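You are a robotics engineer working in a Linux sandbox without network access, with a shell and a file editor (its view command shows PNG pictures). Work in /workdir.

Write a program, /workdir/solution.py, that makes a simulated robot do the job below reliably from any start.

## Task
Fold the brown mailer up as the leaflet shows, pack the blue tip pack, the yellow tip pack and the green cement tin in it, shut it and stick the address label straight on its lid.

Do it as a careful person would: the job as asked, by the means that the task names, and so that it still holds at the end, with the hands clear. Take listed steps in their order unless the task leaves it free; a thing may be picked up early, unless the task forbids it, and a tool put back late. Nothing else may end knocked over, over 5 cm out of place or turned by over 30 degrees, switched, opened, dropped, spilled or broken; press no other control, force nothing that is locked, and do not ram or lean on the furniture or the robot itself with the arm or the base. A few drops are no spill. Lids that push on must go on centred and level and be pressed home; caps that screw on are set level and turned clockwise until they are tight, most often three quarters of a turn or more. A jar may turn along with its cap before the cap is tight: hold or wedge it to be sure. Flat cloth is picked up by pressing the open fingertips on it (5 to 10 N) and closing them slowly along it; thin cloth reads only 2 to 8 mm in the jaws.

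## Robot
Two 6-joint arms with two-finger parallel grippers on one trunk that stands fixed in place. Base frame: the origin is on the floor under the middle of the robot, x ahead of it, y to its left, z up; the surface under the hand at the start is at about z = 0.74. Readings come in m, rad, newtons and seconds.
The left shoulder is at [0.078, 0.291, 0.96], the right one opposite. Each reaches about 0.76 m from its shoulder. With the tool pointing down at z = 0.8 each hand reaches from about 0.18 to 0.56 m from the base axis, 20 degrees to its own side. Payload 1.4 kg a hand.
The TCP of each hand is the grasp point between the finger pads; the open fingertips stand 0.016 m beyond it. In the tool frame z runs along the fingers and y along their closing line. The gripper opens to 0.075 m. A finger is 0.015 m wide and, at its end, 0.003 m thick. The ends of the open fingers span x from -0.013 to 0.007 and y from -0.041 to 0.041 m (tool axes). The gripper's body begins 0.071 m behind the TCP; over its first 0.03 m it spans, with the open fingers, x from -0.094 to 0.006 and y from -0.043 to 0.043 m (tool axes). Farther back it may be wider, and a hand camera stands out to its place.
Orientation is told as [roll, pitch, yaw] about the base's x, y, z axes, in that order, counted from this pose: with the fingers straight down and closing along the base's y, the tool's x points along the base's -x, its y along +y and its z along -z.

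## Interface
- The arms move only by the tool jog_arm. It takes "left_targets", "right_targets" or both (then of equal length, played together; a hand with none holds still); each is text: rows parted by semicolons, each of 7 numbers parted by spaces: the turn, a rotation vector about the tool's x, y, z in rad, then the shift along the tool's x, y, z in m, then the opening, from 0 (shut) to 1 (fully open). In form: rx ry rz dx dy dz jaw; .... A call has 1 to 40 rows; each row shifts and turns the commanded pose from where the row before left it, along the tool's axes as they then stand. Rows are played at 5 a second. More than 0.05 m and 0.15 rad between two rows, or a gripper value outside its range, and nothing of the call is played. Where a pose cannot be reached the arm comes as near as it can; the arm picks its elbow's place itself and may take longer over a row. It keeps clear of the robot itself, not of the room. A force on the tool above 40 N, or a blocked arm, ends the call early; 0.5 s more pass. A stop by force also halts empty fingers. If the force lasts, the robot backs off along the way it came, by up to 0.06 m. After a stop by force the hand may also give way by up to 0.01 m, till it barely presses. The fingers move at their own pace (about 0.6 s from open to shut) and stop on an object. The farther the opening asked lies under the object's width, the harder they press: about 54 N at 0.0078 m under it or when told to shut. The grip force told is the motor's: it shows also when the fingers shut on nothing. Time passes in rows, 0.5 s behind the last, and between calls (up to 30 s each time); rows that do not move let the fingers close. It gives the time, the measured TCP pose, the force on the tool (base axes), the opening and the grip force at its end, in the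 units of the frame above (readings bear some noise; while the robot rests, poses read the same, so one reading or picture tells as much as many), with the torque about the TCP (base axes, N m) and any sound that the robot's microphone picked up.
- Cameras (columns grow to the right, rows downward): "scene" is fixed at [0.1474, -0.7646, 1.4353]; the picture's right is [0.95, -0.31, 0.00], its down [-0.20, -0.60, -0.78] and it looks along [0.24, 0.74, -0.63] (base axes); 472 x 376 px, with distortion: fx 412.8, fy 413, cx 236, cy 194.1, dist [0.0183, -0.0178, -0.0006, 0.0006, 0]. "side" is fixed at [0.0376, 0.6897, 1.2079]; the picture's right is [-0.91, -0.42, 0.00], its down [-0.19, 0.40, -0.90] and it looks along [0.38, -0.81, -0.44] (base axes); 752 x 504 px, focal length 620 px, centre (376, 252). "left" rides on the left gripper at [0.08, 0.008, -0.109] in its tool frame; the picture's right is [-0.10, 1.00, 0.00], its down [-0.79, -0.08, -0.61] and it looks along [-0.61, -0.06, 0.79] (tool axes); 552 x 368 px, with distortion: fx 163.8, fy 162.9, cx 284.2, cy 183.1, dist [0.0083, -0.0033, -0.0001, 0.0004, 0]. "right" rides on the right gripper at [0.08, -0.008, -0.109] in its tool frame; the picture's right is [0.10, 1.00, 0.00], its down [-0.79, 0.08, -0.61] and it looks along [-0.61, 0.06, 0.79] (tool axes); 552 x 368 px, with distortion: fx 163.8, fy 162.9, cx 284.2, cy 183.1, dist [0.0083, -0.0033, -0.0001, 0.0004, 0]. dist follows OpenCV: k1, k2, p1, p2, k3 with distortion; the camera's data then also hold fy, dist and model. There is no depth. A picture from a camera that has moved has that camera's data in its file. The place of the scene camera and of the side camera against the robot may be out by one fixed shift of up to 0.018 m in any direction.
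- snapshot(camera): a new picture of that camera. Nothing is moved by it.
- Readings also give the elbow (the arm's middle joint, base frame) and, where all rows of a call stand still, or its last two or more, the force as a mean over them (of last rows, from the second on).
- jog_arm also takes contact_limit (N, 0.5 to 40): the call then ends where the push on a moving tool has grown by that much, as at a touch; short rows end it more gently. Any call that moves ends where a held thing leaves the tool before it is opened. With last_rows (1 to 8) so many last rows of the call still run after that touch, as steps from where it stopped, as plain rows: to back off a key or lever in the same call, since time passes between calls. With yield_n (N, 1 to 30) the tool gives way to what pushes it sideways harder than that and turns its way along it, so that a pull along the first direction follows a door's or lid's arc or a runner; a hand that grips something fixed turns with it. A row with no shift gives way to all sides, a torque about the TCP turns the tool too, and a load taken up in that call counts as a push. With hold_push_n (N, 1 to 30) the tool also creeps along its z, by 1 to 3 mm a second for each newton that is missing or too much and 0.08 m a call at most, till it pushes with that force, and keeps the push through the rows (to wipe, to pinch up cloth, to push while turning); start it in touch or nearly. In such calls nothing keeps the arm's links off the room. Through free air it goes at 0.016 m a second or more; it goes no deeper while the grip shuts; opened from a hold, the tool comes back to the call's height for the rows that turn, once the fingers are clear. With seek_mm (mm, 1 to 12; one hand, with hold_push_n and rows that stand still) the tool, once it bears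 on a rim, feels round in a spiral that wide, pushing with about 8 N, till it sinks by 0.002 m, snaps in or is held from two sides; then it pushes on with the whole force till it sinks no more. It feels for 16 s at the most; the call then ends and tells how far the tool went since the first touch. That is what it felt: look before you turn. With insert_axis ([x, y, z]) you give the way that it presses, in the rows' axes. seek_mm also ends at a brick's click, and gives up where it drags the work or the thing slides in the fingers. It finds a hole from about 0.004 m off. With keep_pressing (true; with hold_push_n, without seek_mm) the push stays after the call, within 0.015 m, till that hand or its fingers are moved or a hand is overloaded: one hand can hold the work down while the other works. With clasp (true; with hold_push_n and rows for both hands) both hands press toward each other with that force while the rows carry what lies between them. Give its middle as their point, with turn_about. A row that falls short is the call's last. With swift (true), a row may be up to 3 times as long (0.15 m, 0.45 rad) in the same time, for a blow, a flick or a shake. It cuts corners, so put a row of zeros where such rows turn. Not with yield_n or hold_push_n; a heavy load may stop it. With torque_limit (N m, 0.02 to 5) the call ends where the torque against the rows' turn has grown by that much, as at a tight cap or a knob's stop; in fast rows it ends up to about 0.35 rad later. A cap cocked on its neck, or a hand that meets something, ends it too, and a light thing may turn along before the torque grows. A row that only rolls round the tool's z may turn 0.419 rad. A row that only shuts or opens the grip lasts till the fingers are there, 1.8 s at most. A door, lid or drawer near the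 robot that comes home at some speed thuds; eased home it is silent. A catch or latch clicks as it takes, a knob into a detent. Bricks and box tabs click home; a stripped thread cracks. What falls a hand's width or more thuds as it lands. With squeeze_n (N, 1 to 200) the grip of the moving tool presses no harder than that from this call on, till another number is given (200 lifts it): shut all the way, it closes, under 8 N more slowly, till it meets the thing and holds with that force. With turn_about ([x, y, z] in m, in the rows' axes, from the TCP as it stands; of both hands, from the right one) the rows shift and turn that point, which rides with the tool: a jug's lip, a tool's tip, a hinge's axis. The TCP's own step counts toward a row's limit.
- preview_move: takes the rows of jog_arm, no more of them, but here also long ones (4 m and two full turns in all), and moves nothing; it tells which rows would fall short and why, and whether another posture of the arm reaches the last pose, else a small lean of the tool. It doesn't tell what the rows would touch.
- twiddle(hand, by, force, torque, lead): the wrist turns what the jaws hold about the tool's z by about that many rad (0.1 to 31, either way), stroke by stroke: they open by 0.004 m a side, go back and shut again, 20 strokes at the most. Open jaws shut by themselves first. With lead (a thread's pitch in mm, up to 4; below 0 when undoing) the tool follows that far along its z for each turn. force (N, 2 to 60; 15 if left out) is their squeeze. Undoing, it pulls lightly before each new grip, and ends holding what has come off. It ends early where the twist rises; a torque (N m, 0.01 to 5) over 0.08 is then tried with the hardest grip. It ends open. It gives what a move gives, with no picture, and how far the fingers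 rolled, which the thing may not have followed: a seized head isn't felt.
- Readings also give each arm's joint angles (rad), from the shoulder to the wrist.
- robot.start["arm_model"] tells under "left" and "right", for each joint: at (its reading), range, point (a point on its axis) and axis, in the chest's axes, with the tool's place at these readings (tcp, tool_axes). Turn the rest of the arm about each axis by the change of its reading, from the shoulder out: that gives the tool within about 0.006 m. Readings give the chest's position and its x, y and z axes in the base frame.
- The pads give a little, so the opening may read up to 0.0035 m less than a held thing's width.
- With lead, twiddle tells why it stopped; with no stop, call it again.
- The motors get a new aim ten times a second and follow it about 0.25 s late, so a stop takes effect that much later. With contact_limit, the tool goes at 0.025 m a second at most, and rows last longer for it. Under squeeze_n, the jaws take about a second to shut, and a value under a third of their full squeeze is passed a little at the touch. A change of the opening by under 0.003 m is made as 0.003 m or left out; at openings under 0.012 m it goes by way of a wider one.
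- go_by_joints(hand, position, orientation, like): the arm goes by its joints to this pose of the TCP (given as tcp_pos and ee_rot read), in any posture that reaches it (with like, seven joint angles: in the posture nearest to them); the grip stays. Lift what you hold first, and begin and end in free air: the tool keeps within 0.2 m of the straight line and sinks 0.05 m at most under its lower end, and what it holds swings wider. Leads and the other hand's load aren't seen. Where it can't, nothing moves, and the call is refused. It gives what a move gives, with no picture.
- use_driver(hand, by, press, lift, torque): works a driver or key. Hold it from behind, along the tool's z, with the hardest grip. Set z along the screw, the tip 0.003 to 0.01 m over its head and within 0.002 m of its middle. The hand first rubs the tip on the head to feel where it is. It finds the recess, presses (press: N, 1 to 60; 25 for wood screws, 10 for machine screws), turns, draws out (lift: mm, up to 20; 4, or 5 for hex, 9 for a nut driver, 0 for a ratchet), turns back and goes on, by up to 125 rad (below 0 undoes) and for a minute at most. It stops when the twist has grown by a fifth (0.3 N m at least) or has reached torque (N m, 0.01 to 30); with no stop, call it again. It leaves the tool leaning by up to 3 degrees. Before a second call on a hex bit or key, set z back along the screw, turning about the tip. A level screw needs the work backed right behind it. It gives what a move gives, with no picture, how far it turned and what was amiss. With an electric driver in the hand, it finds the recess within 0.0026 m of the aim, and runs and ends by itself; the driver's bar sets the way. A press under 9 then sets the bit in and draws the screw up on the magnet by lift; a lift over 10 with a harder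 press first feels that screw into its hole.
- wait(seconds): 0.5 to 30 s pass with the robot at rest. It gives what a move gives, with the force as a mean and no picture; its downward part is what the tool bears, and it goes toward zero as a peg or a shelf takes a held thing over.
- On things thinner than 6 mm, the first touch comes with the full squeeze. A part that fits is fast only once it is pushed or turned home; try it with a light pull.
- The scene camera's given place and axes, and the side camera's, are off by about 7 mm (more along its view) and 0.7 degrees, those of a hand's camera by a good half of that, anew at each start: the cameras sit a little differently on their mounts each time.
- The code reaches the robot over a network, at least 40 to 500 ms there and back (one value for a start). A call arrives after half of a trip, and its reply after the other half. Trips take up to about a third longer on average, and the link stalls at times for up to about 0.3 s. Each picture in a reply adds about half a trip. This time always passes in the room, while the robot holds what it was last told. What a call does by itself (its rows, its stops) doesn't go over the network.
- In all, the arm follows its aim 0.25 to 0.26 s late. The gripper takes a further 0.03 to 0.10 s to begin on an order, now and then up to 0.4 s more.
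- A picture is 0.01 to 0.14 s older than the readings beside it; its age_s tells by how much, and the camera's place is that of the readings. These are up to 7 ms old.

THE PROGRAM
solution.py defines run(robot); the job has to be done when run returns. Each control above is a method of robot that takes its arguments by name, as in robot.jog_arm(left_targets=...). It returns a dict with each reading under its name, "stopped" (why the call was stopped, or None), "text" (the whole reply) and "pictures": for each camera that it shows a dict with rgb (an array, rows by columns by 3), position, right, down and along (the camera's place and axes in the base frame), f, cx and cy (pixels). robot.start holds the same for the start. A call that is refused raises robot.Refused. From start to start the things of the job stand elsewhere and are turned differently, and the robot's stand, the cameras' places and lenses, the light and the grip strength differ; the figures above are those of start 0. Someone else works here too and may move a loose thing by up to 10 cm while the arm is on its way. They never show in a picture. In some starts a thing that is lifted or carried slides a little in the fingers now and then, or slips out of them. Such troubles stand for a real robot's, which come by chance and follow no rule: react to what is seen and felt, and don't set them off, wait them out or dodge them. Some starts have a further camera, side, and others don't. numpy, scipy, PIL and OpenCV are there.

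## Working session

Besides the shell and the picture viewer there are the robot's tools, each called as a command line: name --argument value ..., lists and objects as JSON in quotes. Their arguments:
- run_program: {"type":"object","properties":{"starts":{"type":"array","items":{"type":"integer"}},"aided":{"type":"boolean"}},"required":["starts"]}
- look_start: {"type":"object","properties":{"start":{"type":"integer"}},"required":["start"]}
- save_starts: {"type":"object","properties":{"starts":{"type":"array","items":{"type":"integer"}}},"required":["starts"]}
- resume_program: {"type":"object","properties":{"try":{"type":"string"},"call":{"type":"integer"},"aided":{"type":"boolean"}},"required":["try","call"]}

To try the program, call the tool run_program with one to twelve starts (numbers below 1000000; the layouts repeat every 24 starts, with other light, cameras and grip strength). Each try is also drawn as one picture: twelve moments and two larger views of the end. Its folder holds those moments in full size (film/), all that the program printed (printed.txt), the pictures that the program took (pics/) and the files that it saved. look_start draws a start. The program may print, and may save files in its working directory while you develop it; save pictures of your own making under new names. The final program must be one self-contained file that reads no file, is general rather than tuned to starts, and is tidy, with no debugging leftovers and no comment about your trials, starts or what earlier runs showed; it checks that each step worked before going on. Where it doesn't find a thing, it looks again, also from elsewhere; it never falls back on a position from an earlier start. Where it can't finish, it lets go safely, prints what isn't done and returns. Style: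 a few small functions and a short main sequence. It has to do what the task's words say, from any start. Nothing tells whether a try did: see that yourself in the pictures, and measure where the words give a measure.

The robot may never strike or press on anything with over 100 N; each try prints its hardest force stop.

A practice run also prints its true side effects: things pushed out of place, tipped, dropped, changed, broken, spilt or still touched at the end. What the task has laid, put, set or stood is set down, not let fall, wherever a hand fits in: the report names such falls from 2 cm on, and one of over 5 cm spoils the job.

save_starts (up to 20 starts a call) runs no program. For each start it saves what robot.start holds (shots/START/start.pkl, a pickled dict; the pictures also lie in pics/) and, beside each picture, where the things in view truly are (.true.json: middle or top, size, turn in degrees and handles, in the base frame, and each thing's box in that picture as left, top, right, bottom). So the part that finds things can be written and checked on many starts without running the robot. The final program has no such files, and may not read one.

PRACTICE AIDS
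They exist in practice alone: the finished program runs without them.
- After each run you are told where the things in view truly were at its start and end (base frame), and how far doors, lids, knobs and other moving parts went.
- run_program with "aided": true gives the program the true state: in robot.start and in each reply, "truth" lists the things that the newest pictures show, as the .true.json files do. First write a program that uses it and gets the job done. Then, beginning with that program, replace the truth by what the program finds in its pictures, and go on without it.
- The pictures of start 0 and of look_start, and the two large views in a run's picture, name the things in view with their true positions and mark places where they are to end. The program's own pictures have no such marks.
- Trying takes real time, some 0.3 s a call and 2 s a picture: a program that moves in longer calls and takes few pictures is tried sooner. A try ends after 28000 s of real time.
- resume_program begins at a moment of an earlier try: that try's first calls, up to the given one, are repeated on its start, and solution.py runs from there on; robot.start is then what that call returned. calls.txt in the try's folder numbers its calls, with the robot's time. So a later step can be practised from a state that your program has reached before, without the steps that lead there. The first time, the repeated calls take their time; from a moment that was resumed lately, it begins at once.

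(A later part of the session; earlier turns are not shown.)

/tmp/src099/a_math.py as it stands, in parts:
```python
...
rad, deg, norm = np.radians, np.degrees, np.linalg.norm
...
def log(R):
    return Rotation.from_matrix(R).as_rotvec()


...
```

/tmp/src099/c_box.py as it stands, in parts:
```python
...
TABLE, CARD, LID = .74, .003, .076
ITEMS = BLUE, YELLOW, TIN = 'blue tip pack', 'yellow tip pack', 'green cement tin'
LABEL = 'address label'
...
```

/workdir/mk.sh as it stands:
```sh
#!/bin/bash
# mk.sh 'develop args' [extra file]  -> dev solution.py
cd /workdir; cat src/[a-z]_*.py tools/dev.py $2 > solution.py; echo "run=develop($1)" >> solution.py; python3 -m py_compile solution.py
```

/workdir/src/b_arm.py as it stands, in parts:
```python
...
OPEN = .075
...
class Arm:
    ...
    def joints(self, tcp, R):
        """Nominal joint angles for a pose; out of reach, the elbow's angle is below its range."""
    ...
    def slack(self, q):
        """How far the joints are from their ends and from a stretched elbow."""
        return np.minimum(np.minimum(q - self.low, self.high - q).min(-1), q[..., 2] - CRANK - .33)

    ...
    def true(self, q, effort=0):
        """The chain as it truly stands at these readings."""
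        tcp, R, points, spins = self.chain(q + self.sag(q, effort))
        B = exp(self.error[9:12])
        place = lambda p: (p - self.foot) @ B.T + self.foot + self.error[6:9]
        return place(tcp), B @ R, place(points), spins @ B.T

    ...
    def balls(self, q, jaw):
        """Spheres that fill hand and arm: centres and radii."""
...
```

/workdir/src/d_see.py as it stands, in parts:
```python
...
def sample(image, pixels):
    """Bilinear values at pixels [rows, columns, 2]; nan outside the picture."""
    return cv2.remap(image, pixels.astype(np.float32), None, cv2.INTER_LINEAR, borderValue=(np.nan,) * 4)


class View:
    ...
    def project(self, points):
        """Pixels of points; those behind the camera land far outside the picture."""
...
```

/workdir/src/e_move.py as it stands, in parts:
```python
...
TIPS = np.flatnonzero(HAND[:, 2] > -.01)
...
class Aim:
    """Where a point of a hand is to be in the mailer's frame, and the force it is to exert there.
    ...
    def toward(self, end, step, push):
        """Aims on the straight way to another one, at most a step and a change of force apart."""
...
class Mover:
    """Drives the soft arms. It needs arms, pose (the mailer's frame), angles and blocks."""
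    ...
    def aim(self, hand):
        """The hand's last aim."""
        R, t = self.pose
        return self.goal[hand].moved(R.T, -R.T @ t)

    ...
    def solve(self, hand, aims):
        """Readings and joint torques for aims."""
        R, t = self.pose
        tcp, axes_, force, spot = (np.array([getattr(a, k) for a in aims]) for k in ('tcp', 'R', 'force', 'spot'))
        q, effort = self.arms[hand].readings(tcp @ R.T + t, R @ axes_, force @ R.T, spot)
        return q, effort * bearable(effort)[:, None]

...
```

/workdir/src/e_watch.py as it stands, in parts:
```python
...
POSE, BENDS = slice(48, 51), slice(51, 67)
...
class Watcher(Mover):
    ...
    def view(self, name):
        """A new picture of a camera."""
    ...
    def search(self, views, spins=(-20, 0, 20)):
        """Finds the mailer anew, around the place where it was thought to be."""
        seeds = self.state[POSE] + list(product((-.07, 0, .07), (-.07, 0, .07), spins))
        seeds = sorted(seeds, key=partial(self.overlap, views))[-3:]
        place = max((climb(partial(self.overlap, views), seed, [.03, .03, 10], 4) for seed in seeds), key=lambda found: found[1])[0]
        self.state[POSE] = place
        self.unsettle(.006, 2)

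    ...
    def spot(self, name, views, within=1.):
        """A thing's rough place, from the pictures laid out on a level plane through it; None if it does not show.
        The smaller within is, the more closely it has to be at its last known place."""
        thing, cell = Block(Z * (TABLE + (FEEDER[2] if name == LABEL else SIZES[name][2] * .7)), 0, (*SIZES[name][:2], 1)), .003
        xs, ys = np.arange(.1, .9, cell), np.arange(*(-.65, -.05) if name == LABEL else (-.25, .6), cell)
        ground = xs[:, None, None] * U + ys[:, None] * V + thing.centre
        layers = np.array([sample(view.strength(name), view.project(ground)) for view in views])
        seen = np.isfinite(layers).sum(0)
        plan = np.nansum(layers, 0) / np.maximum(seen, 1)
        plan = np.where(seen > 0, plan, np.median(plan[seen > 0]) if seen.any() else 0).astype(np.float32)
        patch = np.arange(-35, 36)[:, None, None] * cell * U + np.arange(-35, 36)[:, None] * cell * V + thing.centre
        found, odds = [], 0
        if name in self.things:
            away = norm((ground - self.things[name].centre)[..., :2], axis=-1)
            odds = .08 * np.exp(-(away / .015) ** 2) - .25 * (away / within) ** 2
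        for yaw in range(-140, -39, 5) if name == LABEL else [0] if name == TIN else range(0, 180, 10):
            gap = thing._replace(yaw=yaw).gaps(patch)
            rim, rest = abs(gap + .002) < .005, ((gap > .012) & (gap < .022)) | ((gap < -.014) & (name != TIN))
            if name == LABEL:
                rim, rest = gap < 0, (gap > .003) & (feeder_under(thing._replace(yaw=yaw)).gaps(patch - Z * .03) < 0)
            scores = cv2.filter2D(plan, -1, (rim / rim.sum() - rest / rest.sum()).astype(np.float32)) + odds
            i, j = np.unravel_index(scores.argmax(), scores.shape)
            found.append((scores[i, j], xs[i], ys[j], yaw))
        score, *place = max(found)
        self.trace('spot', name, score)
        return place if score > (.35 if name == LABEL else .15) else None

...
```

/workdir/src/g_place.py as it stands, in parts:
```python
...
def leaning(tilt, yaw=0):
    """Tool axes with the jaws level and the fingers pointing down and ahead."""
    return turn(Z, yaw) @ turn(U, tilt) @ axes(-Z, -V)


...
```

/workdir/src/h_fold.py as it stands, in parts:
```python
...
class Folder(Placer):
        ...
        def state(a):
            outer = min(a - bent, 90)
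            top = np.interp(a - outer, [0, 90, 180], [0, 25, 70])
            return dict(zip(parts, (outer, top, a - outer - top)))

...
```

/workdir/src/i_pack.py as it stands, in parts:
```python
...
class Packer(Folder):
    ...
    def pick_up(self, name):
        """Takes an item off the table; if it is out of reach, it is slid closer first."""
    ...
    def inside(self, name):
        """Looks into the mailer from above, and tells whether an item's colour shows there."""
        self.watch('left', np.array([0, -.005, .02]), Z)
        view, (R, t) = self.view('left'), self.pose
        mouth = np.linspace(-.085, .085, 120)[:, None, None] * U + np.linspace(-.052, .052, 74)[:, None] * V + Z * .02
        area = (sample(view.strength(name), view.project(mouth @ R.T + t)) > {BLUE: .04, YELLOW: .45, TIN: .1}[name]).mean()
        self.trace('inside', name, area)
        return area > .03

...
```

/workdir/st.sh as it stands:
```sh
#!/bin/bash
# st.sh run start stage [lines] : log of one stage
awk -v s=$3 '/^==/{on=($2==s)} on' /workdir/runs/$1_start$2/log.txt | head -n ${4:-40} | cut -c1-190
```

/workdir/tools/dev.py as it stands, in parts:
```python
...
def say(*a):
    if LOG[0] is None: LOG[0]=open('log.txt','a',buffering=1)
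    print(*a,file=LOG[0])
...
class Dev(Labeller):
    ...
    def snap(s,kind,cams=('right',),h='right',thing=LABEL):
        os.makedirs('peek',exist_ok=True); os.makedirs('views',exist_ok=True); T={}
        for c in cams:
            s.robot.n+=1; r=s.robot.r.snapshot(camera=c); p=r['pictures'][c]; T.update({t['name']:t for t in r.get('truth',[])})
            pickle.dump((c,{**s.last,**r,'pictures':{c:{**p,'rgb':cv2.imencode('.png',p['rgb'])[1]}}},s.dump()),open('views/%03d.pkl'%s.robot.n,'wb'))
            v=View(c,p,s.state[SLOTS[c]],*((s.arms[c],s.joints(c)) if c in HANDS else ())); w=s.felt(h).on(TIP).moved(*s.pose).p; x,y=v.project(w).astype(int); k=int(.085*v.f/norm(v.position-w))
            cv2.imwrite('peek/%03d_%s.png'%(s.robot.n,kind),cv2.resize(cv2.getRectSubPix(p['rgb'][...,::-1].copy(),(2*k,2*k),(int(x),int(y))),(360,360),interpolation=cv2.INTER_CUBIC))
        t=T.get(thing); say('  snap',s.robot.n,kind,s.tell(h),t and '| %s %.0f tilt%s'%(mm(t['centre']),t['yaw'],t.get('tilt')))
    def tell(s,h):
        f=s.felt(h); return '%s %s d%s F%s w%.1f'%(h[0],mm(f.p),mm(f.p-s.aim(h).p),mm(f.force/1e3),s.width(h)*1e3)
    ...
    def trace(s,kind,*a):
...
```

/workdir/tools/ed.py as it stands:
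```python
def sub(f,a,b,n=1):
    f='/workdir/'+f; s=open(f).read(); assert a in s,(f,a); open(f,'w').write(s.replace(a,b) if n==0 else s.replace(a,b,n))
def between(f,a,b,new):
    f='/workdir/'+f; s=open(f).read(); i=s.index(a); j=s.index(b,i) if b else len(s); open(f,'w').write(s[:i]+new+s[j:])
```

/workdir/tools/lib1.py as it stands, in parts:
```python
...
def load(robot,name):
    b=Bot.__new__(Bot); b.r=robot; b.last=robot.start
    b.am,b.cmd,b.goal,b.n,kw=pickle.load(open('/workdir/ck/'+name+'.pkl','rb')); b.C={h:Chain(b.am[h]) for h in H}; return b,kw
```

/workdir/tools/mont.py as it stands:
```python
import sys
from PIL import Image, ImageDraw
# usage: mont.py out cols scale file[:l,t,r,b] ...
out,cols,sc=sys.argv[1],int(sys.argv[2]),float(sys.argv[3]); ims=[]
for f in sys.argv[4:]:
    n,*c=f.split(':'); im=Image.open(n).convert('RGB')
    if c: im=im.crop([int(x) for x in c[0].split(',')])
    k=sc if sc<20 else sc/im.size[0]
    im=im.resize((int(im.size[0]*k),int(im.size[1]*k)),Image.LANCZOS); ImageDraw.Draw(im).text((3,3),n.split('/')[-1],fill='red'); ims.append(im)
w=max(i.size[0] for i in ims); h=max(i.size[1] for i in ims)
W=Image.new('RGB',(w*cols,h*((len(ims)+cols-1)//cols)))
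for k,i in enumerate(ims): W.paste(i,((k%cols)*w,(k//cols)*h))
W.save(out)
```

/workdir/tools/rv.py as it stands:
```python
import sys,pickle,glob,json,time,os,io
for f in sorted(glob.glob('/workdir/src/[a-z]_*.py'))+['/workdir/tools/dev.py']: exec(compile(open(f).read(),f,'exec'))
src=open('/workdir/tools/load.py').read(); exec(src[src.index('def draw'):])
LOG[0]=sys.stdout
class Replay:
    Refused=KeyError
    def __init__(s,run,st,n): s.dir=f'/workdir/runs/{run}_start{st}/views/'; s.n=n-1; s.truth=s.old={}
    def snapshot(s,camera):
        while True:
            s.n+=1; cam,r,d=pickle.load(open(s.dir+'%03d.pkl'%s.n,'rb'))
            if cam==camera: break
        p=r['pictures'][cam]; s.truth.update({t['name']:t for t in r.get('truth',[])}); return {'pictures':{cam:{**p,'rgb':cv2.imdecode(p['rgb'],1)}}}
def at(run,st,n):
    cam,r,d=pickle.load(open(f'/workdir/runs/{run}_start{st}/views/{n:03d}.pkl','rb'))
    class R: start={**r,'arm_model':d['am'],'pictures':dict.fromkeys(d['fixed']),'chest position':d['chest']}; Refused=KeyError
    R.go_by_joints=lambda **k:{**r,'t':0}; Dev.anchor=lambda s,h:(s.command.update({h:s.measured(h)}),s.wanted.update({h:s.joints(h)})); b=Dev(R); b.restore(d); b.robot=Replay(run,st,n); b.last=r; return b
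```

```bash
cd /workdir && cat > /tmp/e.py <<'E'
from ed import *
between('src/i_pack.py',"        area = (sample(view.strength","        self.trace('inside'","""        red, green, blue = (sample(np.log(view.rgb[..., k] + 8), view.project(mouth @ R.T + t)) for k in range(3))
        green, blue = (tint - np.nanpercentile(tint, 30) for tint in (green - red, blue - red))
        area = {BLUE: (blue > .8) & (blue - green > .4), YELLOW: green - blue > .25, TIN: (green > .4) & (blue - green < .15)}[name].mean()
""")
sub('src/i_pack.py',"return area > .03","return area > .025")
sub('src/i_pack.py',"whether an item's colour shows there","whether an item's colour shows against the card's")
sub('src/e_watch.py',"xs, ys = np.arange(.1, .9, cell)","xs, ys = np.arange(.1 if name == LABEL else .17, .9, cell)")
E
PYTHONPATH=tools python3 /tmp/e.py; sed -n 1,138p src/b_arm.py | grep -n -v '^\s*$' | sed -n 1,125p | cut -d: -f2- | cut -c1-165 | awk '/def (balls|readings|joints|chain)/{skip=1} /def (true|slack|effort|bearable)|^def |^class /{skip=0} !skip'
cat > exp/x1.py <<'E'
def slow(b):
    real=b.move
    def move(**k):
        if k.get('push')==3 and 'left' in k:
            way=k.pop('left'); aims=[b.aim('left')]
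            for e in way: aims+=aims[-1].toward(e,.015,3)
            for i,a in enumerate(aims[1:16]):
                try: real(left=a,**k)
                finally: say('  row',i+1,b.tell('left'),'read',np.array(b.last['left_wrist_force']).round(0),b.joints('left').round(2))
                if i in(6,11): b.snap('r',('left','scene'),'left',BLUE)
            raise Done
        return real(**k)
    b.move=move; b.attempt=0; b.pick_up(BLUE)
E
./mk.sh "source='122',view=430,todo='slow(b)'" exp/x1.py
```

```text
# ---------------------------------------------------------------- the arms
JOINTS = [0, 1, 3, 4, 5, 6]
GAIN = np.array([80, 80, 80, 10, 10, 10.])
LAG = np.array([.148, .148, .148, .162, .162, .162])
FRICTION = np.array([2.5, 4.5, 4, 3, 2.5, 4]) * 1e-3
SAG = rad([.05, .05, .02, .29, .6, 0])
SHOULDER, UPPER, FORE, CRANK, DROP = .02, .264, .2523, .2404, .074
WRIST = np.array([-.044, 0, -.1663])
TIP = np.array([0, 0, .016])
OPEN = .075
def balls_along(a, b, r, n):
    return [(*p, r) for p in np.linspace(a, b, n)]
def hand_balls():
    """Spheres that fill the shut hand, in tool axes, and the way each one goes as the jaws open."""
    finger = [(-.003, .0015, .013, .003), (.003, .0015, .013, .003), (.002, .002, .005, .004), (-.008, .002, .005, .004)]
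    finger += balls_along((.001, .003, -.005), (-.018, .003, -.005), .005, 3)
    finger += balls_along((-.001, .005, -.018), (-.029, .005, -.018), .007, 3)
    finger += balls_along((-.005, .009, -.036), (-.048, .009, -.038), .011, 4)
    finger += balls_along((-.009, .015, -.058), (-.08, .015, -.058), .015, 4)
    body = [b for y in (-.03, 0, .03) for b in balls_along((-.012, y, -.078), (-.076, y, -.078), .018, 3)]
    body += balls_along((-.044, 0, -.105), (-.044, 0, -.166), .031, 3)
    body += balls_along((0, 0, -.125), (.055, 0, -.125), .01, 4) + [(.085, 0, -.117, .02)]
    balls = np.vstack([finger, np.array(finger) * [1, -1, 1, 1], body])
    return balls, np.repeat([.5, -.5, 0], [len(finger), len(finger), len(body)])
HAND, SPREAD = hand_balls()
LINKS = [.032, .032, .032, .028, .028, .05, .068, .066, .056, .049, .046, .042, .045, .045, .045, .045]
class Arm:
    """Closed-form kinematics. error holds six joint offsets, then the mount's shift and turn."""
    def __init__(self, model, chest, error):
        self.side = np.sign(model['point'][0][1])
        self.foot = np.array([*model['point'][0][:2], model['point'][1][2]]) + chest
        self.low, self.high = np.array(model['range'])[JOINTS].T
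        self.error, self.load = error, np.zeros((0, 4))
    def slack(self, q):
        """How far the joints are from their ends and from a stretched elbow."""
        return np.minimum(np.minimum(q - self.low, self.high - q).min(-1), q[..., 2] - CRANK - .33)
    def effort(self, q, force, point=TIP):
        """Joint torques that put a force on the work at a point of the tool."""
        tcp, R, points, spins = self.chain(q)
        return dot(np.cross(spins, (tcp + apply(R, point))[..., None, :] - points), np.asarray(force)[..., None, :])
    def sag(self, q, effort=0):
        """How far the links stand from their readings, by offsets and under load."""
        tcp, R, points, spins = self.chain(q)
        middles = np.stack([points[..., 1:3, :].mean(-2), points[..., 2:4, :].mean(-2), points[..., 4, :],
                            tcp + R @ [-.03, 0, -.09]], -2)
        borne = np.array([[12, 10, 8, 8], [12, 10, 8, 8], [0, 10, 8, 8], [0, 0, 8, 8], [0, 0, 0, 8], [0, 0, 0, 8]])
        load = dot(np.cross(borne @ middles - borne.sum(1)[:, None] * points, -Z), spins) - effort
        return self.error[:6] + SAG * load + np.tanh(load / .1) * [0, 0, 0, .0024, 0, 0]
    def true(self, q, effort=0):
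        """The chain as it truly stands at these readings."""
        tcp, R, points, spins = self.chain(q + self.sag(q, effort))
        B = exp(self.error[9:12])
        place = lambda p: (p - self.foot) @ B.T + self.foot + self.error[6:9]
        return place(tcp), B @ R, place(points), spins @ B.T
def bearable(effort):
    """The share of these joint torques that can be asked for before an arm counts as blocked."""
    return 1 / np.maximum(abs(effort / GAIN / LAG).max(-1), 1)
def gap_between(a, b):
    """Least distance between two sets of spheres."""
    d = dot(a[0], a[0])[..., :, None] + dot(b[0], b[0])[..., None, :] - 2 * a[0] @ np.swapaxes(b[0], -1, -2)
    return (np.sqrt(np.maximum(d, 0)) - a[1][:, None] - b[1]).min((-1, -2))
```

resume_program --try "122_start55" --call 430 --aided true

```text
start 55: the program crashed; ended at 679 s after 1 calls; force stops 0; side effects: none; picture: runs/123_start55/film.png
truly, at the start (base frame, m): brown mailer middle [0.448, -0.046, 0.741], turned -83.0 degrees; blue tip pack middle [0.739, 0.276, 0.749], turned 151.0 degrees; brown mailer inside top [0.452, -0.046, 0.743], turned -83.0 degrees; yellow tip pack middle [0.545, 0.288, 0.749], turned -36.0 degrees; green cement tin middle [0.619, 0.181, 0.748], turned 79.0 degrees; address label middle [0.617, -0.38, 0.815], turned -65.0 degrees; white dye bottle middle [0.435, -0.58, 0.782], turned -90.0 degrees; brown mailer left inner wall middle [0.42, 0.166, 0.741], turned to 0.0 degrees (shut 90.0, open 0.0); brown mailer left wall top middle [0.425, 0.127, 0.741], turned to 0.0 degrees (shut 90.0, open 0.0); brown mailer left outer wall middle [0.431, 0.087, 0.741], turned to -0.0 degrees (shut 90.0, open 0.0); brown mailer left front ear middle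 [0.342, 0.061, 0.741], turned to -0.0 degrees (shut 90.0, open 0.0); brown polish tin middle [0.435, -0.67, 0.757], turned 90.0 degrees; dauber brush middle [0.545, -0.58, 0.778], turned 90.0 degrees; brown mailer left back ear middle [0.523, 0.085, 0.741], turned to 0.0 degrees (shut 90.0, open 0.0); black polish lid middle [0.545, -0.67, 0.747], turned 90.0 degrees; black polish tin middle [0.435, -0.76, 0.757], turned 90.0 degrees
truly, at the end (base frame, m): brown mailer middle [0.405, -0.006, 0.741], turned -87.0 degrees; blue tip pack middle [0.739, 0.276, 0.749], turned 151.0 degrees; brown mailer inside top [0.408, -0.006, 0.743], turned -87.0 degrees; yellow tip pack middle [0.41, -0.037, 0.752], turned 4.0 degrees; green cement tin middle [0.401, 0.029, 0.752], turned 79.0 degrees; address label middle [0.617, -0.38, 0.815], turned -65.0 degrees; brown mailer front wall middle [0.348, -0.01, 0.778], turned to 89.1 degrees (shut 90.0, open 0.0); brown mailer lid middle [0.463, -0.003, 0.869], turned to -0.5 degrees (shut 90.0, open 0.0); brown mailer left wall top middle [0.399, 0.089, 0.814], turned to 91.9 degrees (shut 90.0, open 0.0); brown mailer right wall top middle [0.41, -0.101, 0.814], turned to 92.1 degrees (shut 90.0, open 0.0); brown mailer back wall middle [0.461, -0.003, 0.778], turned to 89.1 degrees (shut 90.0, open 0.0); brown mailer left front ear middle [0.367, 0.087, 0.777], turned to 89.5 degrees (shut 90.0, open 0.0); brown mailer left inner wall middle [0.399, 0.085, 0.778], turned to 87.5 degrees (shut 90.0, open 0.0); brown mailer right front ear middle [0.378, -0.103, 0.777], turned to 89.5 degrees (shut 90.0, open 0.0); brown mailer right inner wall middle [0.41, -0.098, 0.778], turned to 87.3 degrees (shut 90.0, open 0.0); brown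 mailer left outer wall middle [0.399, 0.092, 0.778], turned to 89.6 degrees (shut 90.0, open 0.0)
truly, parts that move: brown mailer left inner wall turns from 90 (shut) to 0 (open) degrees: 0 at the start, 0 to 136.1 on the way, 87.5 at the end; brown mailer left wall top turns from 90 (shut) to 0 (open) degrees: 0 at the start, -1.3 to 94.8 on the way, 91.9 at the end; brown mailer left outer wall turns from 90 (shut) to 0 (open) degrees: -0 at the start, -0 to 90.5 on the way, 89.6 at the end; brown mailer left front ear turns from 90 (shut) to 0 (open) degrees: -0 at the start, -5.4 to 155.4 on the way, 89.5 at the end; brown mailer left back ear turns from 90 (shut) to 0 (open) degrees: 0 at the start, 0 to 172 on the way, 89.5 at the end; brown mailer right front ear turns from 90 (shut) to 0 (open) degrees: -0 at the start, -6.3 to 157 on the way, 89.5 at the end; brown mailer right inner wall turns from 90 (shut) to 0 (open) degrees: 0 at the start, 0 to 135.5 on the way, 87.3 at the end; brown mailer right wall top turns from 90 (shut) to 0 (open) degrees: 0 at the start, -2.2 to 94.9 on the way, 92.1 at the end
Traceback (most recent call last):
  File "solution.py", line 2312, in run
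    if todo: bot.attempt=0; bot.stage=bot.skip-1; exec(todo,globals(),{'b':bot}); raise Done
                                                  ~~~~^^^^^^^^^^^^^^^^^^^^^^^^^^
  File "<string>", line 1, in <module>
  File "solution.py", line 2330, in slow
    b.move=move; b.attempt=0; b.pick_up(BLUE)
                              ~~~~~~~~~^^^^^^
  File "solution.py", line 1810, in pick_up
    self.locate(name)
    ~~~~~~~~~~~^^^^^^
  File "solution.py", line 1240, in locate
    return self.find(name, [self.view(camera) for camera in (hand, *self.fixed)])
                            ~~~~~~~~~^^^^^^^^
  File "solution.py", line 888, in view
    picture, rider = self.robot.snapshot(camera=name)['pictures'][name], ()
                     ~~~~~~~~~~~~~~~~~~~^^^^^^^^^^^^^
  File "solution.py", line 2214, in f
    pickle.dump((k['camera'],{**s.bot.last,**r,'pictures':{k['camera']:{**pic,'rgb':cv2.imencode('.png',pic['rgb'])[1]}}},s.bot.dump()),open('views/%03d.pkl'%s.n,'wb'))
    ~~~~~~~~~~~^^^^^^^^^^^^^^^^^^^^^^^^^^^^^^^^^^^^^^^^^^^^^^^^^^^^^^^^^^^^^^^^^^^^^^^^^^^^^^^^^^^^^^^^^^^^^^^^^^^^^^^^^^^^^^^^^^^^^^^^^^^^^^^^^^^^^^^^^^^^^^^^^^^^^^^^^
AttributeError: Can't get local object 'slow.<locals>.move'
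```

```bash
cd /workdir && cat > exp/x1.py <<'E'
def slowmove(b,**k):
    real=partial(Mover.move,b)
    if k.get('push')==3 and 'left' in k:
        way=k.pop('left'); aims=[b.aim('left')]
        for e in way: aims+=aims[-1].toward(e,.015,3)
        for i,a in enumerate(aims[1:16]):
            try: real(left=a,**k)
            finally: say('  row',i+1,b.tell('left'),'read',np.array(b.last['left_wrist_force']).round(0),b.joints('left').round(2))
            if i in(6,11): b.snap('r',('left','scene'),'left',BLUE)
        raise Done
    return real(**k)
Dev.move=slowmove
E
./mk.sh "source='122',view=430,todo='b.pick_up(BLUE)'" exp/x1.py
```

```text
(no output)
```

resume_program --try "122_start55" --call 430 --aided true

```text
start 55: the program ran to its end; ended at 702 s after 25 calls; force stops 0; side effects: none; picture: runs/124_start55/film.png
truly, at the start (base frame, m): brown mailer middle [0.448, -0.046, 0.741], turned -83.0 degrees; blue tip pack middle [0.739, 0.276, 0.749], turned 151.0 degrees; brown mailer inside top [0.452, -0.046, 0.743], turned -83.0 degrees; yellow tip pack middle [0.545, 0.288, 0.749], turned -36.0 degrees; green cement tin middle [0.619, 0.181, 0.748], turned 79.0 degrees; address label middle [0.617, -0.38, 0.815], turned -65.0 degrees; white dye bottle middle [0.435, -0.58, 0.782], turned -90.0 degrees; brown mailer left inner wall middle [0.42, 0.166, 0.741], turned to 0.0 degrees (shut 90.0, open 0.0); brown mailer left wall top middle [0.425, 0.127, 0.741], turned to 0.0 degrees (shut 90.0, open 0.0); brown mailer left outer wall middle [0.431, 0.087, 0.741], turned to -0.0 degrees (shut 90.0, open 0.0); brown mailer left front ear middle [0.342, 0.061, 0.741], turned to -0.0 degrees (shut 90.0, open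 0.0); brown polish tin middle [0.435, -0.67, 0.757], turned 90.0 degrees; dauber brush middle [0.545, -0.58, 0.778], turned 90.0 degrees; brown mailer left back ear middle [0.523, 0.085, 0.741], turned to 0.0 degrees (shut 90.0, open 0.0); black polish lid middle [0.545, -0.67, 0.747], turned 90.0 degrees; black polish tin middle [0.435, -0.76, 0.757], turned 90.0 degrees
truly, at the end (base frame, m): brown mailer middle [0.405, -0.006, 0.741], turned -87.0 degrees; blue tip pack middle [0.739, 0.276, 0.749], turned 151.0 degrees; brown mailer inside top [0.408, -0.006, 0.743], turned -87.0 degrees; yellow tip pack middle [0.41, -0.037, 0.752], turned 4.0 degrees; green cement tin middle [0.401, 0.029, 0.752], turned 79.0 degrees; address label middle [0.617, -0.38, 0.815], turned -65.0 degrees; brown mailer left lid wing middle [0.456, 0.111, 0.869], turned to 0.3 degrees (shut 90.0, open 0.0); brown mailer right lid wing middle [0.47, -0.117, 0.869], turned to 0.4 degrees (shut 90.0, open 0.0); brown mailer left outer wall middle [0.399, 0.092, 0.778], turned to 89.6 degrees (shut 90.0, open 0.0); brown mailer left inner wall middle [0.399, 0.085, 0.778], turned to 87.5 degrees (shut 90.0, open 0.0); brown mailer right wall top middle [0.41, -0.101, 0.814], turned to 92.1 degrees (shut 90.0, open 0.0); brown mailer left wall top middle [0.399, 0.089, 0.814], turned to 91.9 degrees (shut 90.0, open 0.0); brown mailer right outer wall middle [0.41, -0.105, 0.778], turned to 89.6 degrees (shut 90.0, open 0.0); brown mailer back wall middle [0.461, -0.003, 0.778], turned to 89.1 degrees (shut 90.0, open 0.0); brown mailer right inner wall middle [0.41, -0.098, 0.778], turned to 87.3 degrees (shut 90.0, open 0.0); brown mailer right back ear middle [0.442, -0.099, 0.777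], turned to 89.5 degrees (shut 90.0, open 0.0)
truly, parts that move: brown mailer left inner wall turns from 90 (shut) to 0 (open) degrees: 0 at the start, 0 to 87.5 on the way, 87.5 at the end; brown mailer left wall top turns from 90 (shut) to 0 (open) degrees: 0 at the start, 0 to 91.9 on the way, 91.9 at the end; brown mailer left outer wall turns from 90 (shut) to 0 (open) degrees: -0 at the start, -0 to 89.6 on the way, 89.6 at the end; brown mailer left front ear turns from 90 (shut) to 0 (open) degrees: -0 at the start, -0 to -0 on the way, -0 at the end; brown mailer left back ear turns from 90 (shut) to 0 (open) degrees: 0 at the start, 0 to 0 on the way, 0 at the end; brown mailer front wall turns from 90 (shut) to 0 (open) degrees: 89.1 at the start, 89.1 to 89.1 on the way, 89.1 at the end; brown mailer lid turns from 90 (shut) to 0 (open) degrees: -0.5 at the start, -0.5 to -0.5 on the way, -0.5 at the end; brown mailer right wall top turns from 90 (shut) to 0 (open) degrees: 92.1 at the start, 92.1 to 92.1 on the way, 92.1 at the end
```

```bash
cd /workdir && cut -c1-170 runs/124_start55/log.txt; ls runs/124_start55/peek; python3 tools/mont.py v/m.png 4 1 runs/124_start55/peek/*
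```

```text
  found btp 0.61 [739 272] 152 err [2 0] 0.8
  pair 66 66 0.21 [21 79 31 511] 0.21 [21 79 31 511] [99]
  found btp 0.68 [737 274] 151 err [0 1] 0.1
  row 1 l [-260 345 54] d[0 1 4] F[0 1 -1] w20.8 read [-15.   1.   1.] [ 0.05  1.25  0.76  0.29  1.6  -0.06]
  row 2 l [-260 343 40] d[0 0 2] F[0 2 -1] w20.8 read [-6.  1.  1.] [ 0.05  1.26  0.77  0.26  1.6  -0.07]
  row 3 l [-260 343 27] d[1 1 1] F[0 2 -1] w20.8 read [-5.  0.  2.] [ 0.05  1.29  0.78  0.24  1.6  -0.06]
  row 4 l [-262 343 23] d[-1 1 1] F[0 1 -1] w20.8 read [-12.   0.   2.] [ 0.05  1.29  0.78  0.22  1.6  -0.06]
  row 5 l [-260 344 22] d[0 2 3] F[0 2 -1] w20.8 read [ 5. -0.  0.] [ 0.05  1.3   0.78  0.21  1.6  -0.06]
  row 6 l [-261 343 20] d[0 1 1] F[0 2 -4] w20.8 read [ 9. -1.  2.] [ 0.05  1.3   0.78  0.22  1.6  -0.06]
  row 7 l [-260 342 20] d[1 0 2] F[0 3 -7] w20.8 read [ 7. -1.  3.] [ 0.05  1.31  0.77  0.23  1.61 -0.06]
  snap 445 r l [-260 342 20] d[1 0 2] F[0 3 -7] w20.8 | [739 276 749] 151 tilt0
  row 8 l [-258 340 19] d[3 -3 1] F[0 1 -7] w20.8 read [-11.  -0.   8.] [ 0.05  1.3   0.79  0.23  1.6  -0.06]
  row 9 l [-258 327 20] d[1 -1 2] F[0 0 -7] w20.8 read [ 5. -0.  5.] [ 0.06  1.23  0.92  0.18  1.62 -0.04]
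  row 10 l [-257 311 19] d[1 -2 1] F[0 1 -7] w20.8 read [-9.  1.  7.] [ 0.07  1.17  1.03  0.16  1.64 -0.01]
  row 11 l [-257 286 2] d[-1 -12 -16] F[0 0 -5] w20.8 read [12.  0.  0.] [0.08 1.13 1.13 0.16 1.66 0.01]
  row 12 l [-256 275 2] d[-2 -9 -16] F[0 -2 -3] w20.8 read [5. 0. 2.] [0.08 1.09 1.23 0.11 1.68 0.04]
  snap 452 r l [-256 275 2] d[-2 -9 -16] F[0 -2 -3] w20.8 | [739 276 749] 151 tilt0
  row 13 l [-254 260 2] d[-1 -9 -16] F[0 -3 -2] w20.8 read [10.  0. -0.] [0.09 1.04 1.31 0.09 1.69 0.06]
  row 14 l [-252 246 2] d[-1 -9 -16] F[0 -3 -2] w20.8 read [11.  1. -1.] [0.1  1.   1.38 0.08 1.71 0.1 ]
  row 15 l [-251 231 1] d[-1 -10 -17] F[0 -3 -2] w20.8 read [6. 0. 2.] [0.11 0.96 1.44 0.08 1.73 0.13]
STOP 455
444_r.png
445_r.png
451_r.png
452_r.png
```

View /workdir/v/m.png

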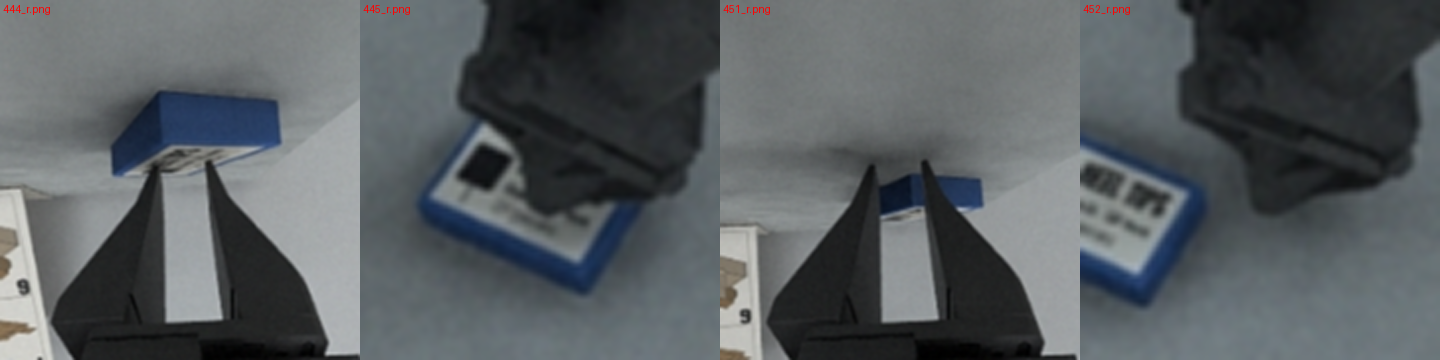

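```bash
cd /workdir && cat > /tmp/t.py <<'E'
import glob,re,numpy as np
out=[]
for f in sorted(glob.glob('/workdir/runs/1[012]*_start*/log.txt')):
    L=[l.split() for l in open(f)]
    for i,w in enumerate(L):
        if w[0]=='pair' and w[1]==w[2] and w[-1]=='[99]':
            nxt=[x for x in L[i+1:i+8] if x[0] in('found','NOTE','FAILED','pair')]
            if len(nxt)>1 and nxt[0][0]=='found' and nxt[0][1]!='al':
                p=lambda x:np.array(re.search(r'\[(.*?)\]',' '.join(x))[1].split(),float)
                k=int(w[1]); t=(5,20,35,45,50,55)[k//15]
                out.append((t,nxt[0][1][0],'%.0f'%np.linalg.norm(p(nxt[0])-p(nxt[1])) if nxt[1][0]=='found' else 'X'))
for t in (5,20,35,45,50,55): print(t,' '.join(b+c for a,b,c in out if a==t))
E
python3 /tmp/t.py; cat > /tmp/t.py <<'E'
exec(open('/workdir/tools/rv.py').read())
b=at('122',55,430); b.state[POSE]=[0,0,-90]
for h in (.007,.011,.018):
  row=[]
  for tilt in (30,35,40,45,48,52):
    rs=np.arange(.5,.8,.002); aims=[Aim([-.3,r+.06,h],leaning(tilt),OPEN) for r in rs]; q=b.solve('left',aims)[0]; sl=b.arms['left'].slack(q)
    c,r=b.arms['left'].balls(q[0],OPEN)
    row.append('t%d r %.3f/%.3f tab %.0f'%(tilt,rs[sl>.1].max(),rs[sl>-.05].max(),1e3*(np.delete(c[:,2]-r,TIPS).min()-TABLE)))
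  print(h,*row,sep=' | ')
o=[]
for s in range(24):
    T={}
    for f in glob.glob(f'/workdir/shots/{s}/pics/*.true.json'):
        d=json.load(open(f)); d=d if type(d) is list else d.get('things',d)
        T.update({t['name']:t for t in d})
    for n in ITEMS:
        if n in T:
            c=np.array(T[n]['centre'][:2])-[.06,.3]; r=norm(c)
            if r>.6: o.append('%d%s r%.0f a%.0f'%(s,n[0],r*1e3,(T[n]['yaw']-deg(np.arctan2(c[1],c[0]))+90)%180-90))
print('; '.join(o))
E
python3 /tmp/t.py
```

```text
5 y118 b145 y2 y124 b123 b91 y51 y104 y1 y3 y4 y1 y0 y5 b139 b139 yX b102 b123 y147 b0 b177 b156 b157 y64
20 g85 y108 b261 y55
35 g84 g82 g281 g62 g286 g18
45 
50 b4 b2 bX bX b1 b3 b1 bX bX yX y2 yX
55 b19 gX gX g5 gX g3 g9 g7 g4 g3 gX
0.007 | t30 r 0.602/0.608 tab 30 | t35 r 0.622/0.630 tab 28 | t40 r 0.644/0.650 tab 27 | t45 r 0.662/0.670 tab 21 | t48 r 0.674/0.680 tab 13 | t52 r 0.686/0.694 tab 2
0.011 | t30 r 0.602/0.608 tab 34 | t35 r 0.622/0.630 tab 32 | t40 r 0.644/0.650 tab 31 | t45 r 0.662/0.670 tab 25 | t48 r 0.674/0.680 tab 17 | t52 r 0.688/0.694 tab 6
0.018 | t30 r 0.600/0.608 tab 41 | t35 r 0.622/0.630 tab 39 | t40 r 0.644/0.650 tab 38 | t45 r 0.662/0.670 tab 32 | t48 r 0.674/0.680 tab 24 | t52 r 0.688/0.694 tab 13
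2g r636 a-41; 6g r675 a45; 7b r679 a-27; 8g r645 a32; 9y r626 a23; 13y r632 a-70; 14g r701 a7; 17y r688 a-4; 17g r633 a76; 18g r637 a-40
```

```bash
cd /workdir && cat > /tmp/t.py <<'E'
import glob,re,numpy as np
for f in sorted(glob.glob('/workdir/runs/1[012]*_start*/log.txt')):
    L=[l.split() for l in open(f)]
    for i,w in enumerate(L):
        if w[0]=='==': st=w[1]
        if w[0]=='pair' and w[1]==w[2] and w[-1]=='[99]':
            nxt=[x for x in L[i+1:i+8] if x[0] in('found','NOTE','FAILED','pair')]
            if len(nxt)>1 and nxt[0][0]=='found' and nxt[0][1]!='al' and nxt[1][0]=='found':
                p=lambda x:np.array(re.search(r'\[(.*?)\]',' '.join(x))[1].split(),float)
                if int(w[1])<45 and np.linalg.norm(p(nxt[0])-p(nxt[1]))<20: print(f.split('/')[3],st,w[1],*nxt[0][1:6],'->',*nxt[1][3:6])
E
python3 /tmp/t.py; ./st.sh 122 60 18 70 | cut -c1-175 | grep -v "travel\|anchor" | head -48
```

```text
101_start25 15 6 ytp 0.48 [239 204] 125 -> [237 204] 125
118_start48 3 6 ytp 0.51 [488 235] 100 -> [487 234] 99
118_start48 3 6 ytp 0.52 [488 233] 100 -> [485 234] 100
118_start48 3 6 ytp 0.51 [486 234] 100 -> [482 234] 100
118_start48 3 6 ytp 0.53 [483 234] 100 -> [483 235] 100
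118_start48 3 6 ytp 0.53 [483 234] 99 -> [483 234] 99
118_start48 3 6 ytp 0.52 [483 234] 100 -> [478 234] 100
118_start53 16 9 btp 0.15 [209 198] 92 -> [209 198] 92
122_start55 11 36 gct 0.52 [615 178] 0 -> [620 195] 0
== 18 shut_lid call 507 t 878.7
  astray 507 r [105 -33 138] d[1 -2 -4] F[-1 0 1] w29.9 | [406 -22 741] -90 tilt0 rw89
  pair 10 0 0.16 [118 102 13 163] 0.20 [231 236 23 178] [151]
  look 512 r q0.96 n160 [390 -15] -89.7 err[-2 1] 0.2 
  pinch 513 r [57 58 217] d[0 -1 -1] F[0 0 0] w2.1 | [406 -22 741] -90 tilt0 rw89
  pair 11 0 0.42 [92 74 17 260] 0.20 [205 235 -4 178] [74]
  look 517 l q0.81 n140 [390 -18] -90.1 err[-1 -2] -0.2 
  follow 165 l [-40 41 132] d[0 -5 -7] F[-1 -1 1] w30.2 | [405 -23 742] -89 tilt0 lw163 rw89
  over 527 l [-40 41 132] d[0 -5 -7] F[-1 -1 1] w30.2 | [405 -23 742] -89 tilt0 lw163 rw89
  look 532 lrs q0.92 n366 [391 -18] -89.4 err[1 -1] -0.5 lw88(88)
  turned 533 r [52 40 188] d[-5 -7 -1] F[0 3 -8] w2.1 | [402 -25 742] -88 tilt1 lw88 LI3 rw89 TU72
  look 537 lrs q0.94 n365 [388 -20] -87.4 err[1 -1] 0.6 TILT 1 TU72(72)
  pair 8 0 0.49 [82 22 9 281] 0.22 [121 105 -6 120] [60]
  look 539 l q0.80 n148 [388 -19] -87.7 err[0 0] 0.2 
  landed 540 l [-55 23 197] d[0 2 1] F[0 0 -2] w39.0 | [402 -25 742] -88 tilt0 lw88 rw89 TU72
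  follow 120 l [-57 16 167] d[-2 -4 2] F[0 0 -4] w45.0 | [402 -25 741] -88 tilt0 lw88 LI8 rw89 TU116
  sandwich 548 l [-55 5 145] d[0 1 2] F[0 0 -5] w25.5 | [402 -25 741] -88 tilt0 lw88 LI18 rw89 TU142
  swung 550 l [-54 -28 82] d[0 2 -5] F[-1 -3 -1] w25.5 | [402 -25 741] -88 tilt0 lw89 LI67 rw89 TU143
  upright 552 l [-56 -20 100] d[-1 -2 -8] F[0 -1 -1] w39.0 | [403 -25 741] -88 tilt0 lw89 LI72 rw89 TU103
  opened 554 l [-55 -17 101] d[0 2 -7] F[0 -1 0] w69.7 | [398 -24 741] -86 tilt0 lw89 LI70 rw89 TU104
  closed 557 l [-53 -22 74] d[2 3 -3] F[0 -1 -12] w69.9 | [397 -24 741] -86 tilt0 lw89 LI91 rw89 TU88
  look 562 lsS q0.95 n519 [383 -19] -85.3 err[1 -1] 0.6 LI85(91) TU89(88)
  FAILED 562 the lid has not stayed shut
  look 568 lrsS q0.93 n805 [383 -20] -85.4 err[1 -2] 0.6 LI88(91)
  look 572 lrsS q0.92 n803 [383 -20] -85.3 err[1 -2] 0.6 LI91(91)
  FAILED 572 the left hand cannot reach
  look 576 lrsS q0.93 n805 [383 -20] -85.4 err[1 -2] 0.6 LI94(91)
  look 580 lrsS q0.92 n831 [383 -20] -85.4 err[1 -2] 0.6 LI96(91) TU86(88)
  FAILED 580 the left hand cannot reach
  look 584 lrsS q0.93 n830 [383 -20] -85.3 err[1 -2] 0.6 LI98(91)
  look 588 lrsS q0.89 n798 [383 -20] -85.4 err[1 -2] 0.6 LI101(91) TU81(88)
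  FAILED 588 the left hand cannot reach
GAVE UP
```

```bash
cd /workdir && cat src/j_shut.py
```

```text
# ---------------------------------------------------------------- shutting

class Shutter(Packer):
    def hold_tuck(self, hand):
        """Pinches the tuck flap from the side and presses the mailer down by it. Gives the aims that turn the flap, and how far."""
        def at(slant, a):
            aim = pinch_on('tuck', (s * .057, .272), -s * U, -s, s * slant, {**self.angles, 'tuck': a})
            return aim.on(TIP - .018 * aim.R.T @ crease('tuck', self.angles, a)[2]).but(force=V * a / 60 - 8 * Z)
        s, start = SIDES[hand], self.angles['tuck']
        beside, ways = s * .05 * U, list(product(range(20, 71, 10), (84, 76, 68) if hand == 'right' else [start]))
        options = [(abs(slant - 45) / 300 - end / 25, [at(slant, start).by(beside)] + [at(slant, a) for a in np.linspace(start, end, 4)])
                   for slant, end in ways]
        slant, end = ways[self.pick(hand, options, [{'tuck': a} for a in (start, *np.linspace(start, ways[0][1], 4))], ['tuck'])]
        self.pinch(hand, at(slant, start), way=beside)
        self.move(**{hand: at(slant, start)})
        return [at(slant, a) for a in steps(start, end, 8)], end

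    def bend_wing(self, hand, angle=165):
        """Sweeps a wing forward and over, so that it stays square to the lid."""
        def at(pad, a):
            return pad(a, np.interp(a, [0, 60], [60, 38]), .015)
        name = hand + ' wing'
        start, (out, up) = self.angles[name], crease(name, self.angles, 0)[2:]
        pads, marks = pads_along(name, self.angles, [(0, SIDES[hand] * -.008)]), np.linspace(start, angle, 6)
        at = partial(at, pads[self.pick(hand, [(cost, [at(pad, a) for a in marks]) for cost, pad in pads],
                                        [{name: a} for a in marks], [name, 'lid'])][1])
        behind = at(start).by(-crease(name, self.angles)[3] * .008)
        self.approach(hand, behind.by(out * .045))
        self.move(**{hand: [behind, at(start)]}, step=.012)
        self.follow(hand, at, steps(start, angle, 22), 12)
        self.trace('over', hand)
        self.move(**{hand: [at(a) for a in steps(angle, 85, 10)] + [at(85).by(out * .008 + up * .04)]})
        self.check(name, 86, 70)

    def bend_right_wing(self):
        self.home = MIDWAY
        self.settle(.01)
        self.park('right')
        self.look('left', 'scene', spans={'lid': (-5, 20)})
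        self.hold_tuck('left')
        self.bend_wing('right')
        self.let_go('left')

    def turn_tuck(self):
        """The right hand holds the tuck flap while the left wing is bent, then turns it forward and keeps it so."""
        way, angle = self.hold_tuck('right')
        if self.angles['left wing'] < 70:
            self.bend_wing('left')
        self.move(right=way)
        self.trace('turned', 'right')
        self.angles['lid'] += 3
        self.check('tuck', angle - 3, 56, lid=(-5, 25))

    def corner(self, lid, tuck):
        """Where the near fingertip bears on the tuck flap, the lid's front corner, and where the far tip bears on the lid."""
        crest, _, way, inside = crease('tuck', {**self.angles, 'lid': lid}, tuck)
        along, under = crease('lid', self.angles, lid)[2:]
        return crest + way * .035 - inside * CARD / 2, crest - under * CARD / 2, crest - along * .027 - under * CARD / 2

    def forked(self, u, swing, lid, tuck, play=.008):
        """The near fingertip on the tuck flap, and the far finger behind the lid."""
        near, *behind = self.corner(lid, tuck)
        R = turn(U, max(lid, 22)) @ turn(V, swing) @ axes(-Z, U * np.sign(u))
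        far = np.sign(R[1, 1])
        span = ((behind - near) @ R[:, 1] * far).max() + play
        return Aim(near + u * U, R, span, -Z * np.interp(tuck, [50, 100], [0, 5]), finger=-far)

    def shut_lid(self):
        """Folds the tuck flap in between two fingers, and swings the lid down until the flap is behind the front wall."""
        self.settle()
        self.park('right')
        if self.angles['tuck'] < 56:
            self.turn_tuck()
        lid, tuck = self.angles['lid'], self.angles['tuck']
        leant, held = max(lid, 4), max(lid, 22)
        marks = [(lid, tuck), (leant, 90), (leant, 120), (held, 140, 0), (68, 140, 0)]
        ways = list(product((-.02, -.04, -.055), (0, -12, -24, -36)))
        options = [(abs(swing) / 200, [self.forked(u, swing, *m) for m in marks]) for u, swing in ways]
        aside = self.aim('right').by(U * .15 * self.goal['right'].force.any())
        way = ways[self.pick('left', options, [{'lid': m[0], 'tuck': m[1]} for m in marks], ['lid', 'tuck'], aside)]
        at = partial(self.forked, *way)
        self.approach('left', at(lid, tuck, .014).by(turn(U, lid) @ [0, .004, .03]))
        self.move(left=[at(lid, tuck, .014).by(Z * .006, force=NONE), at(lid, tuck, .012).but(force=-2 * Z)], step=.008)
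        self.trace('landed', 'left')
        if self.goal['right'].force.any():
            self.let_go('right', .014, .08)
            self.park('right')
        self.follow('left', partial(at, leant), steps(tuck, 120, 22))
        self.move(left=[at(max(lid, 12), 130, .004), at(held, 140, 0)], step=.01, squeeze=200)
        self.angles.update(lid=held, tuck=140)
        self.trace('sandwich', 'left')
        hinge, grip = crease('lid', self.angles)[0], self.felt('left')
        self.move(left=[grip.turned(hinge, U, a - held).but(force=-Z * np.interp(a, [26, 45], [6, 3])) for a in steps(held, 68, 6)], step=.01)
        self.trace('swung', 'left')
        self.press_lid(way[0], turn(U, -22) @ at(0, 0).R)
        self.angles.update(lid=90, tuck=89)
        self.look('left', *self.fixed, spans={'lid': (30, 92)})
        if self.angles['lid'] < 85:
            raise Failed('the lid has not stayed shut')
        self.locked.update(dict.fromkeys(flap('lid'), 90))

    def press_lid(self, u, upright):
        """Lets the tuck flap spring against the front wall, and pushes the lid home with the far finger."""
        def at(lid, tilt, jaw, force=4):
            return Aim(self.corner(lid, 0)[2] + u * U, turn(U, tilt) @ upright, jaw, -force * Z, finger=np.sign(upright[1, 1]))

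        def easing(tuck):
            near, _, far = self.corner(68, tuck)
            return at(68, deg(np.arctan2((far - near)[2], (far - near)[1])), norm(far - near) if tuck > 120 else .036)
        self.move(left=[easing(a) for a in (138, 125, 110)] + [at(68, 14, .038)], step=.01)
        self.trace('upright', 'left')
        self.move(left=at(68, 14, .07))
        self.trace('opened', 'left')
        self.move(left=[at(a, 14, .07, 5) for a in steps(68, 90, 4)], step=.004)
        self.move(left=[at(90, 14, .07, 15)] * 2, push=3)
        self.trace('closed', 'left')
        self.leave('left')
```

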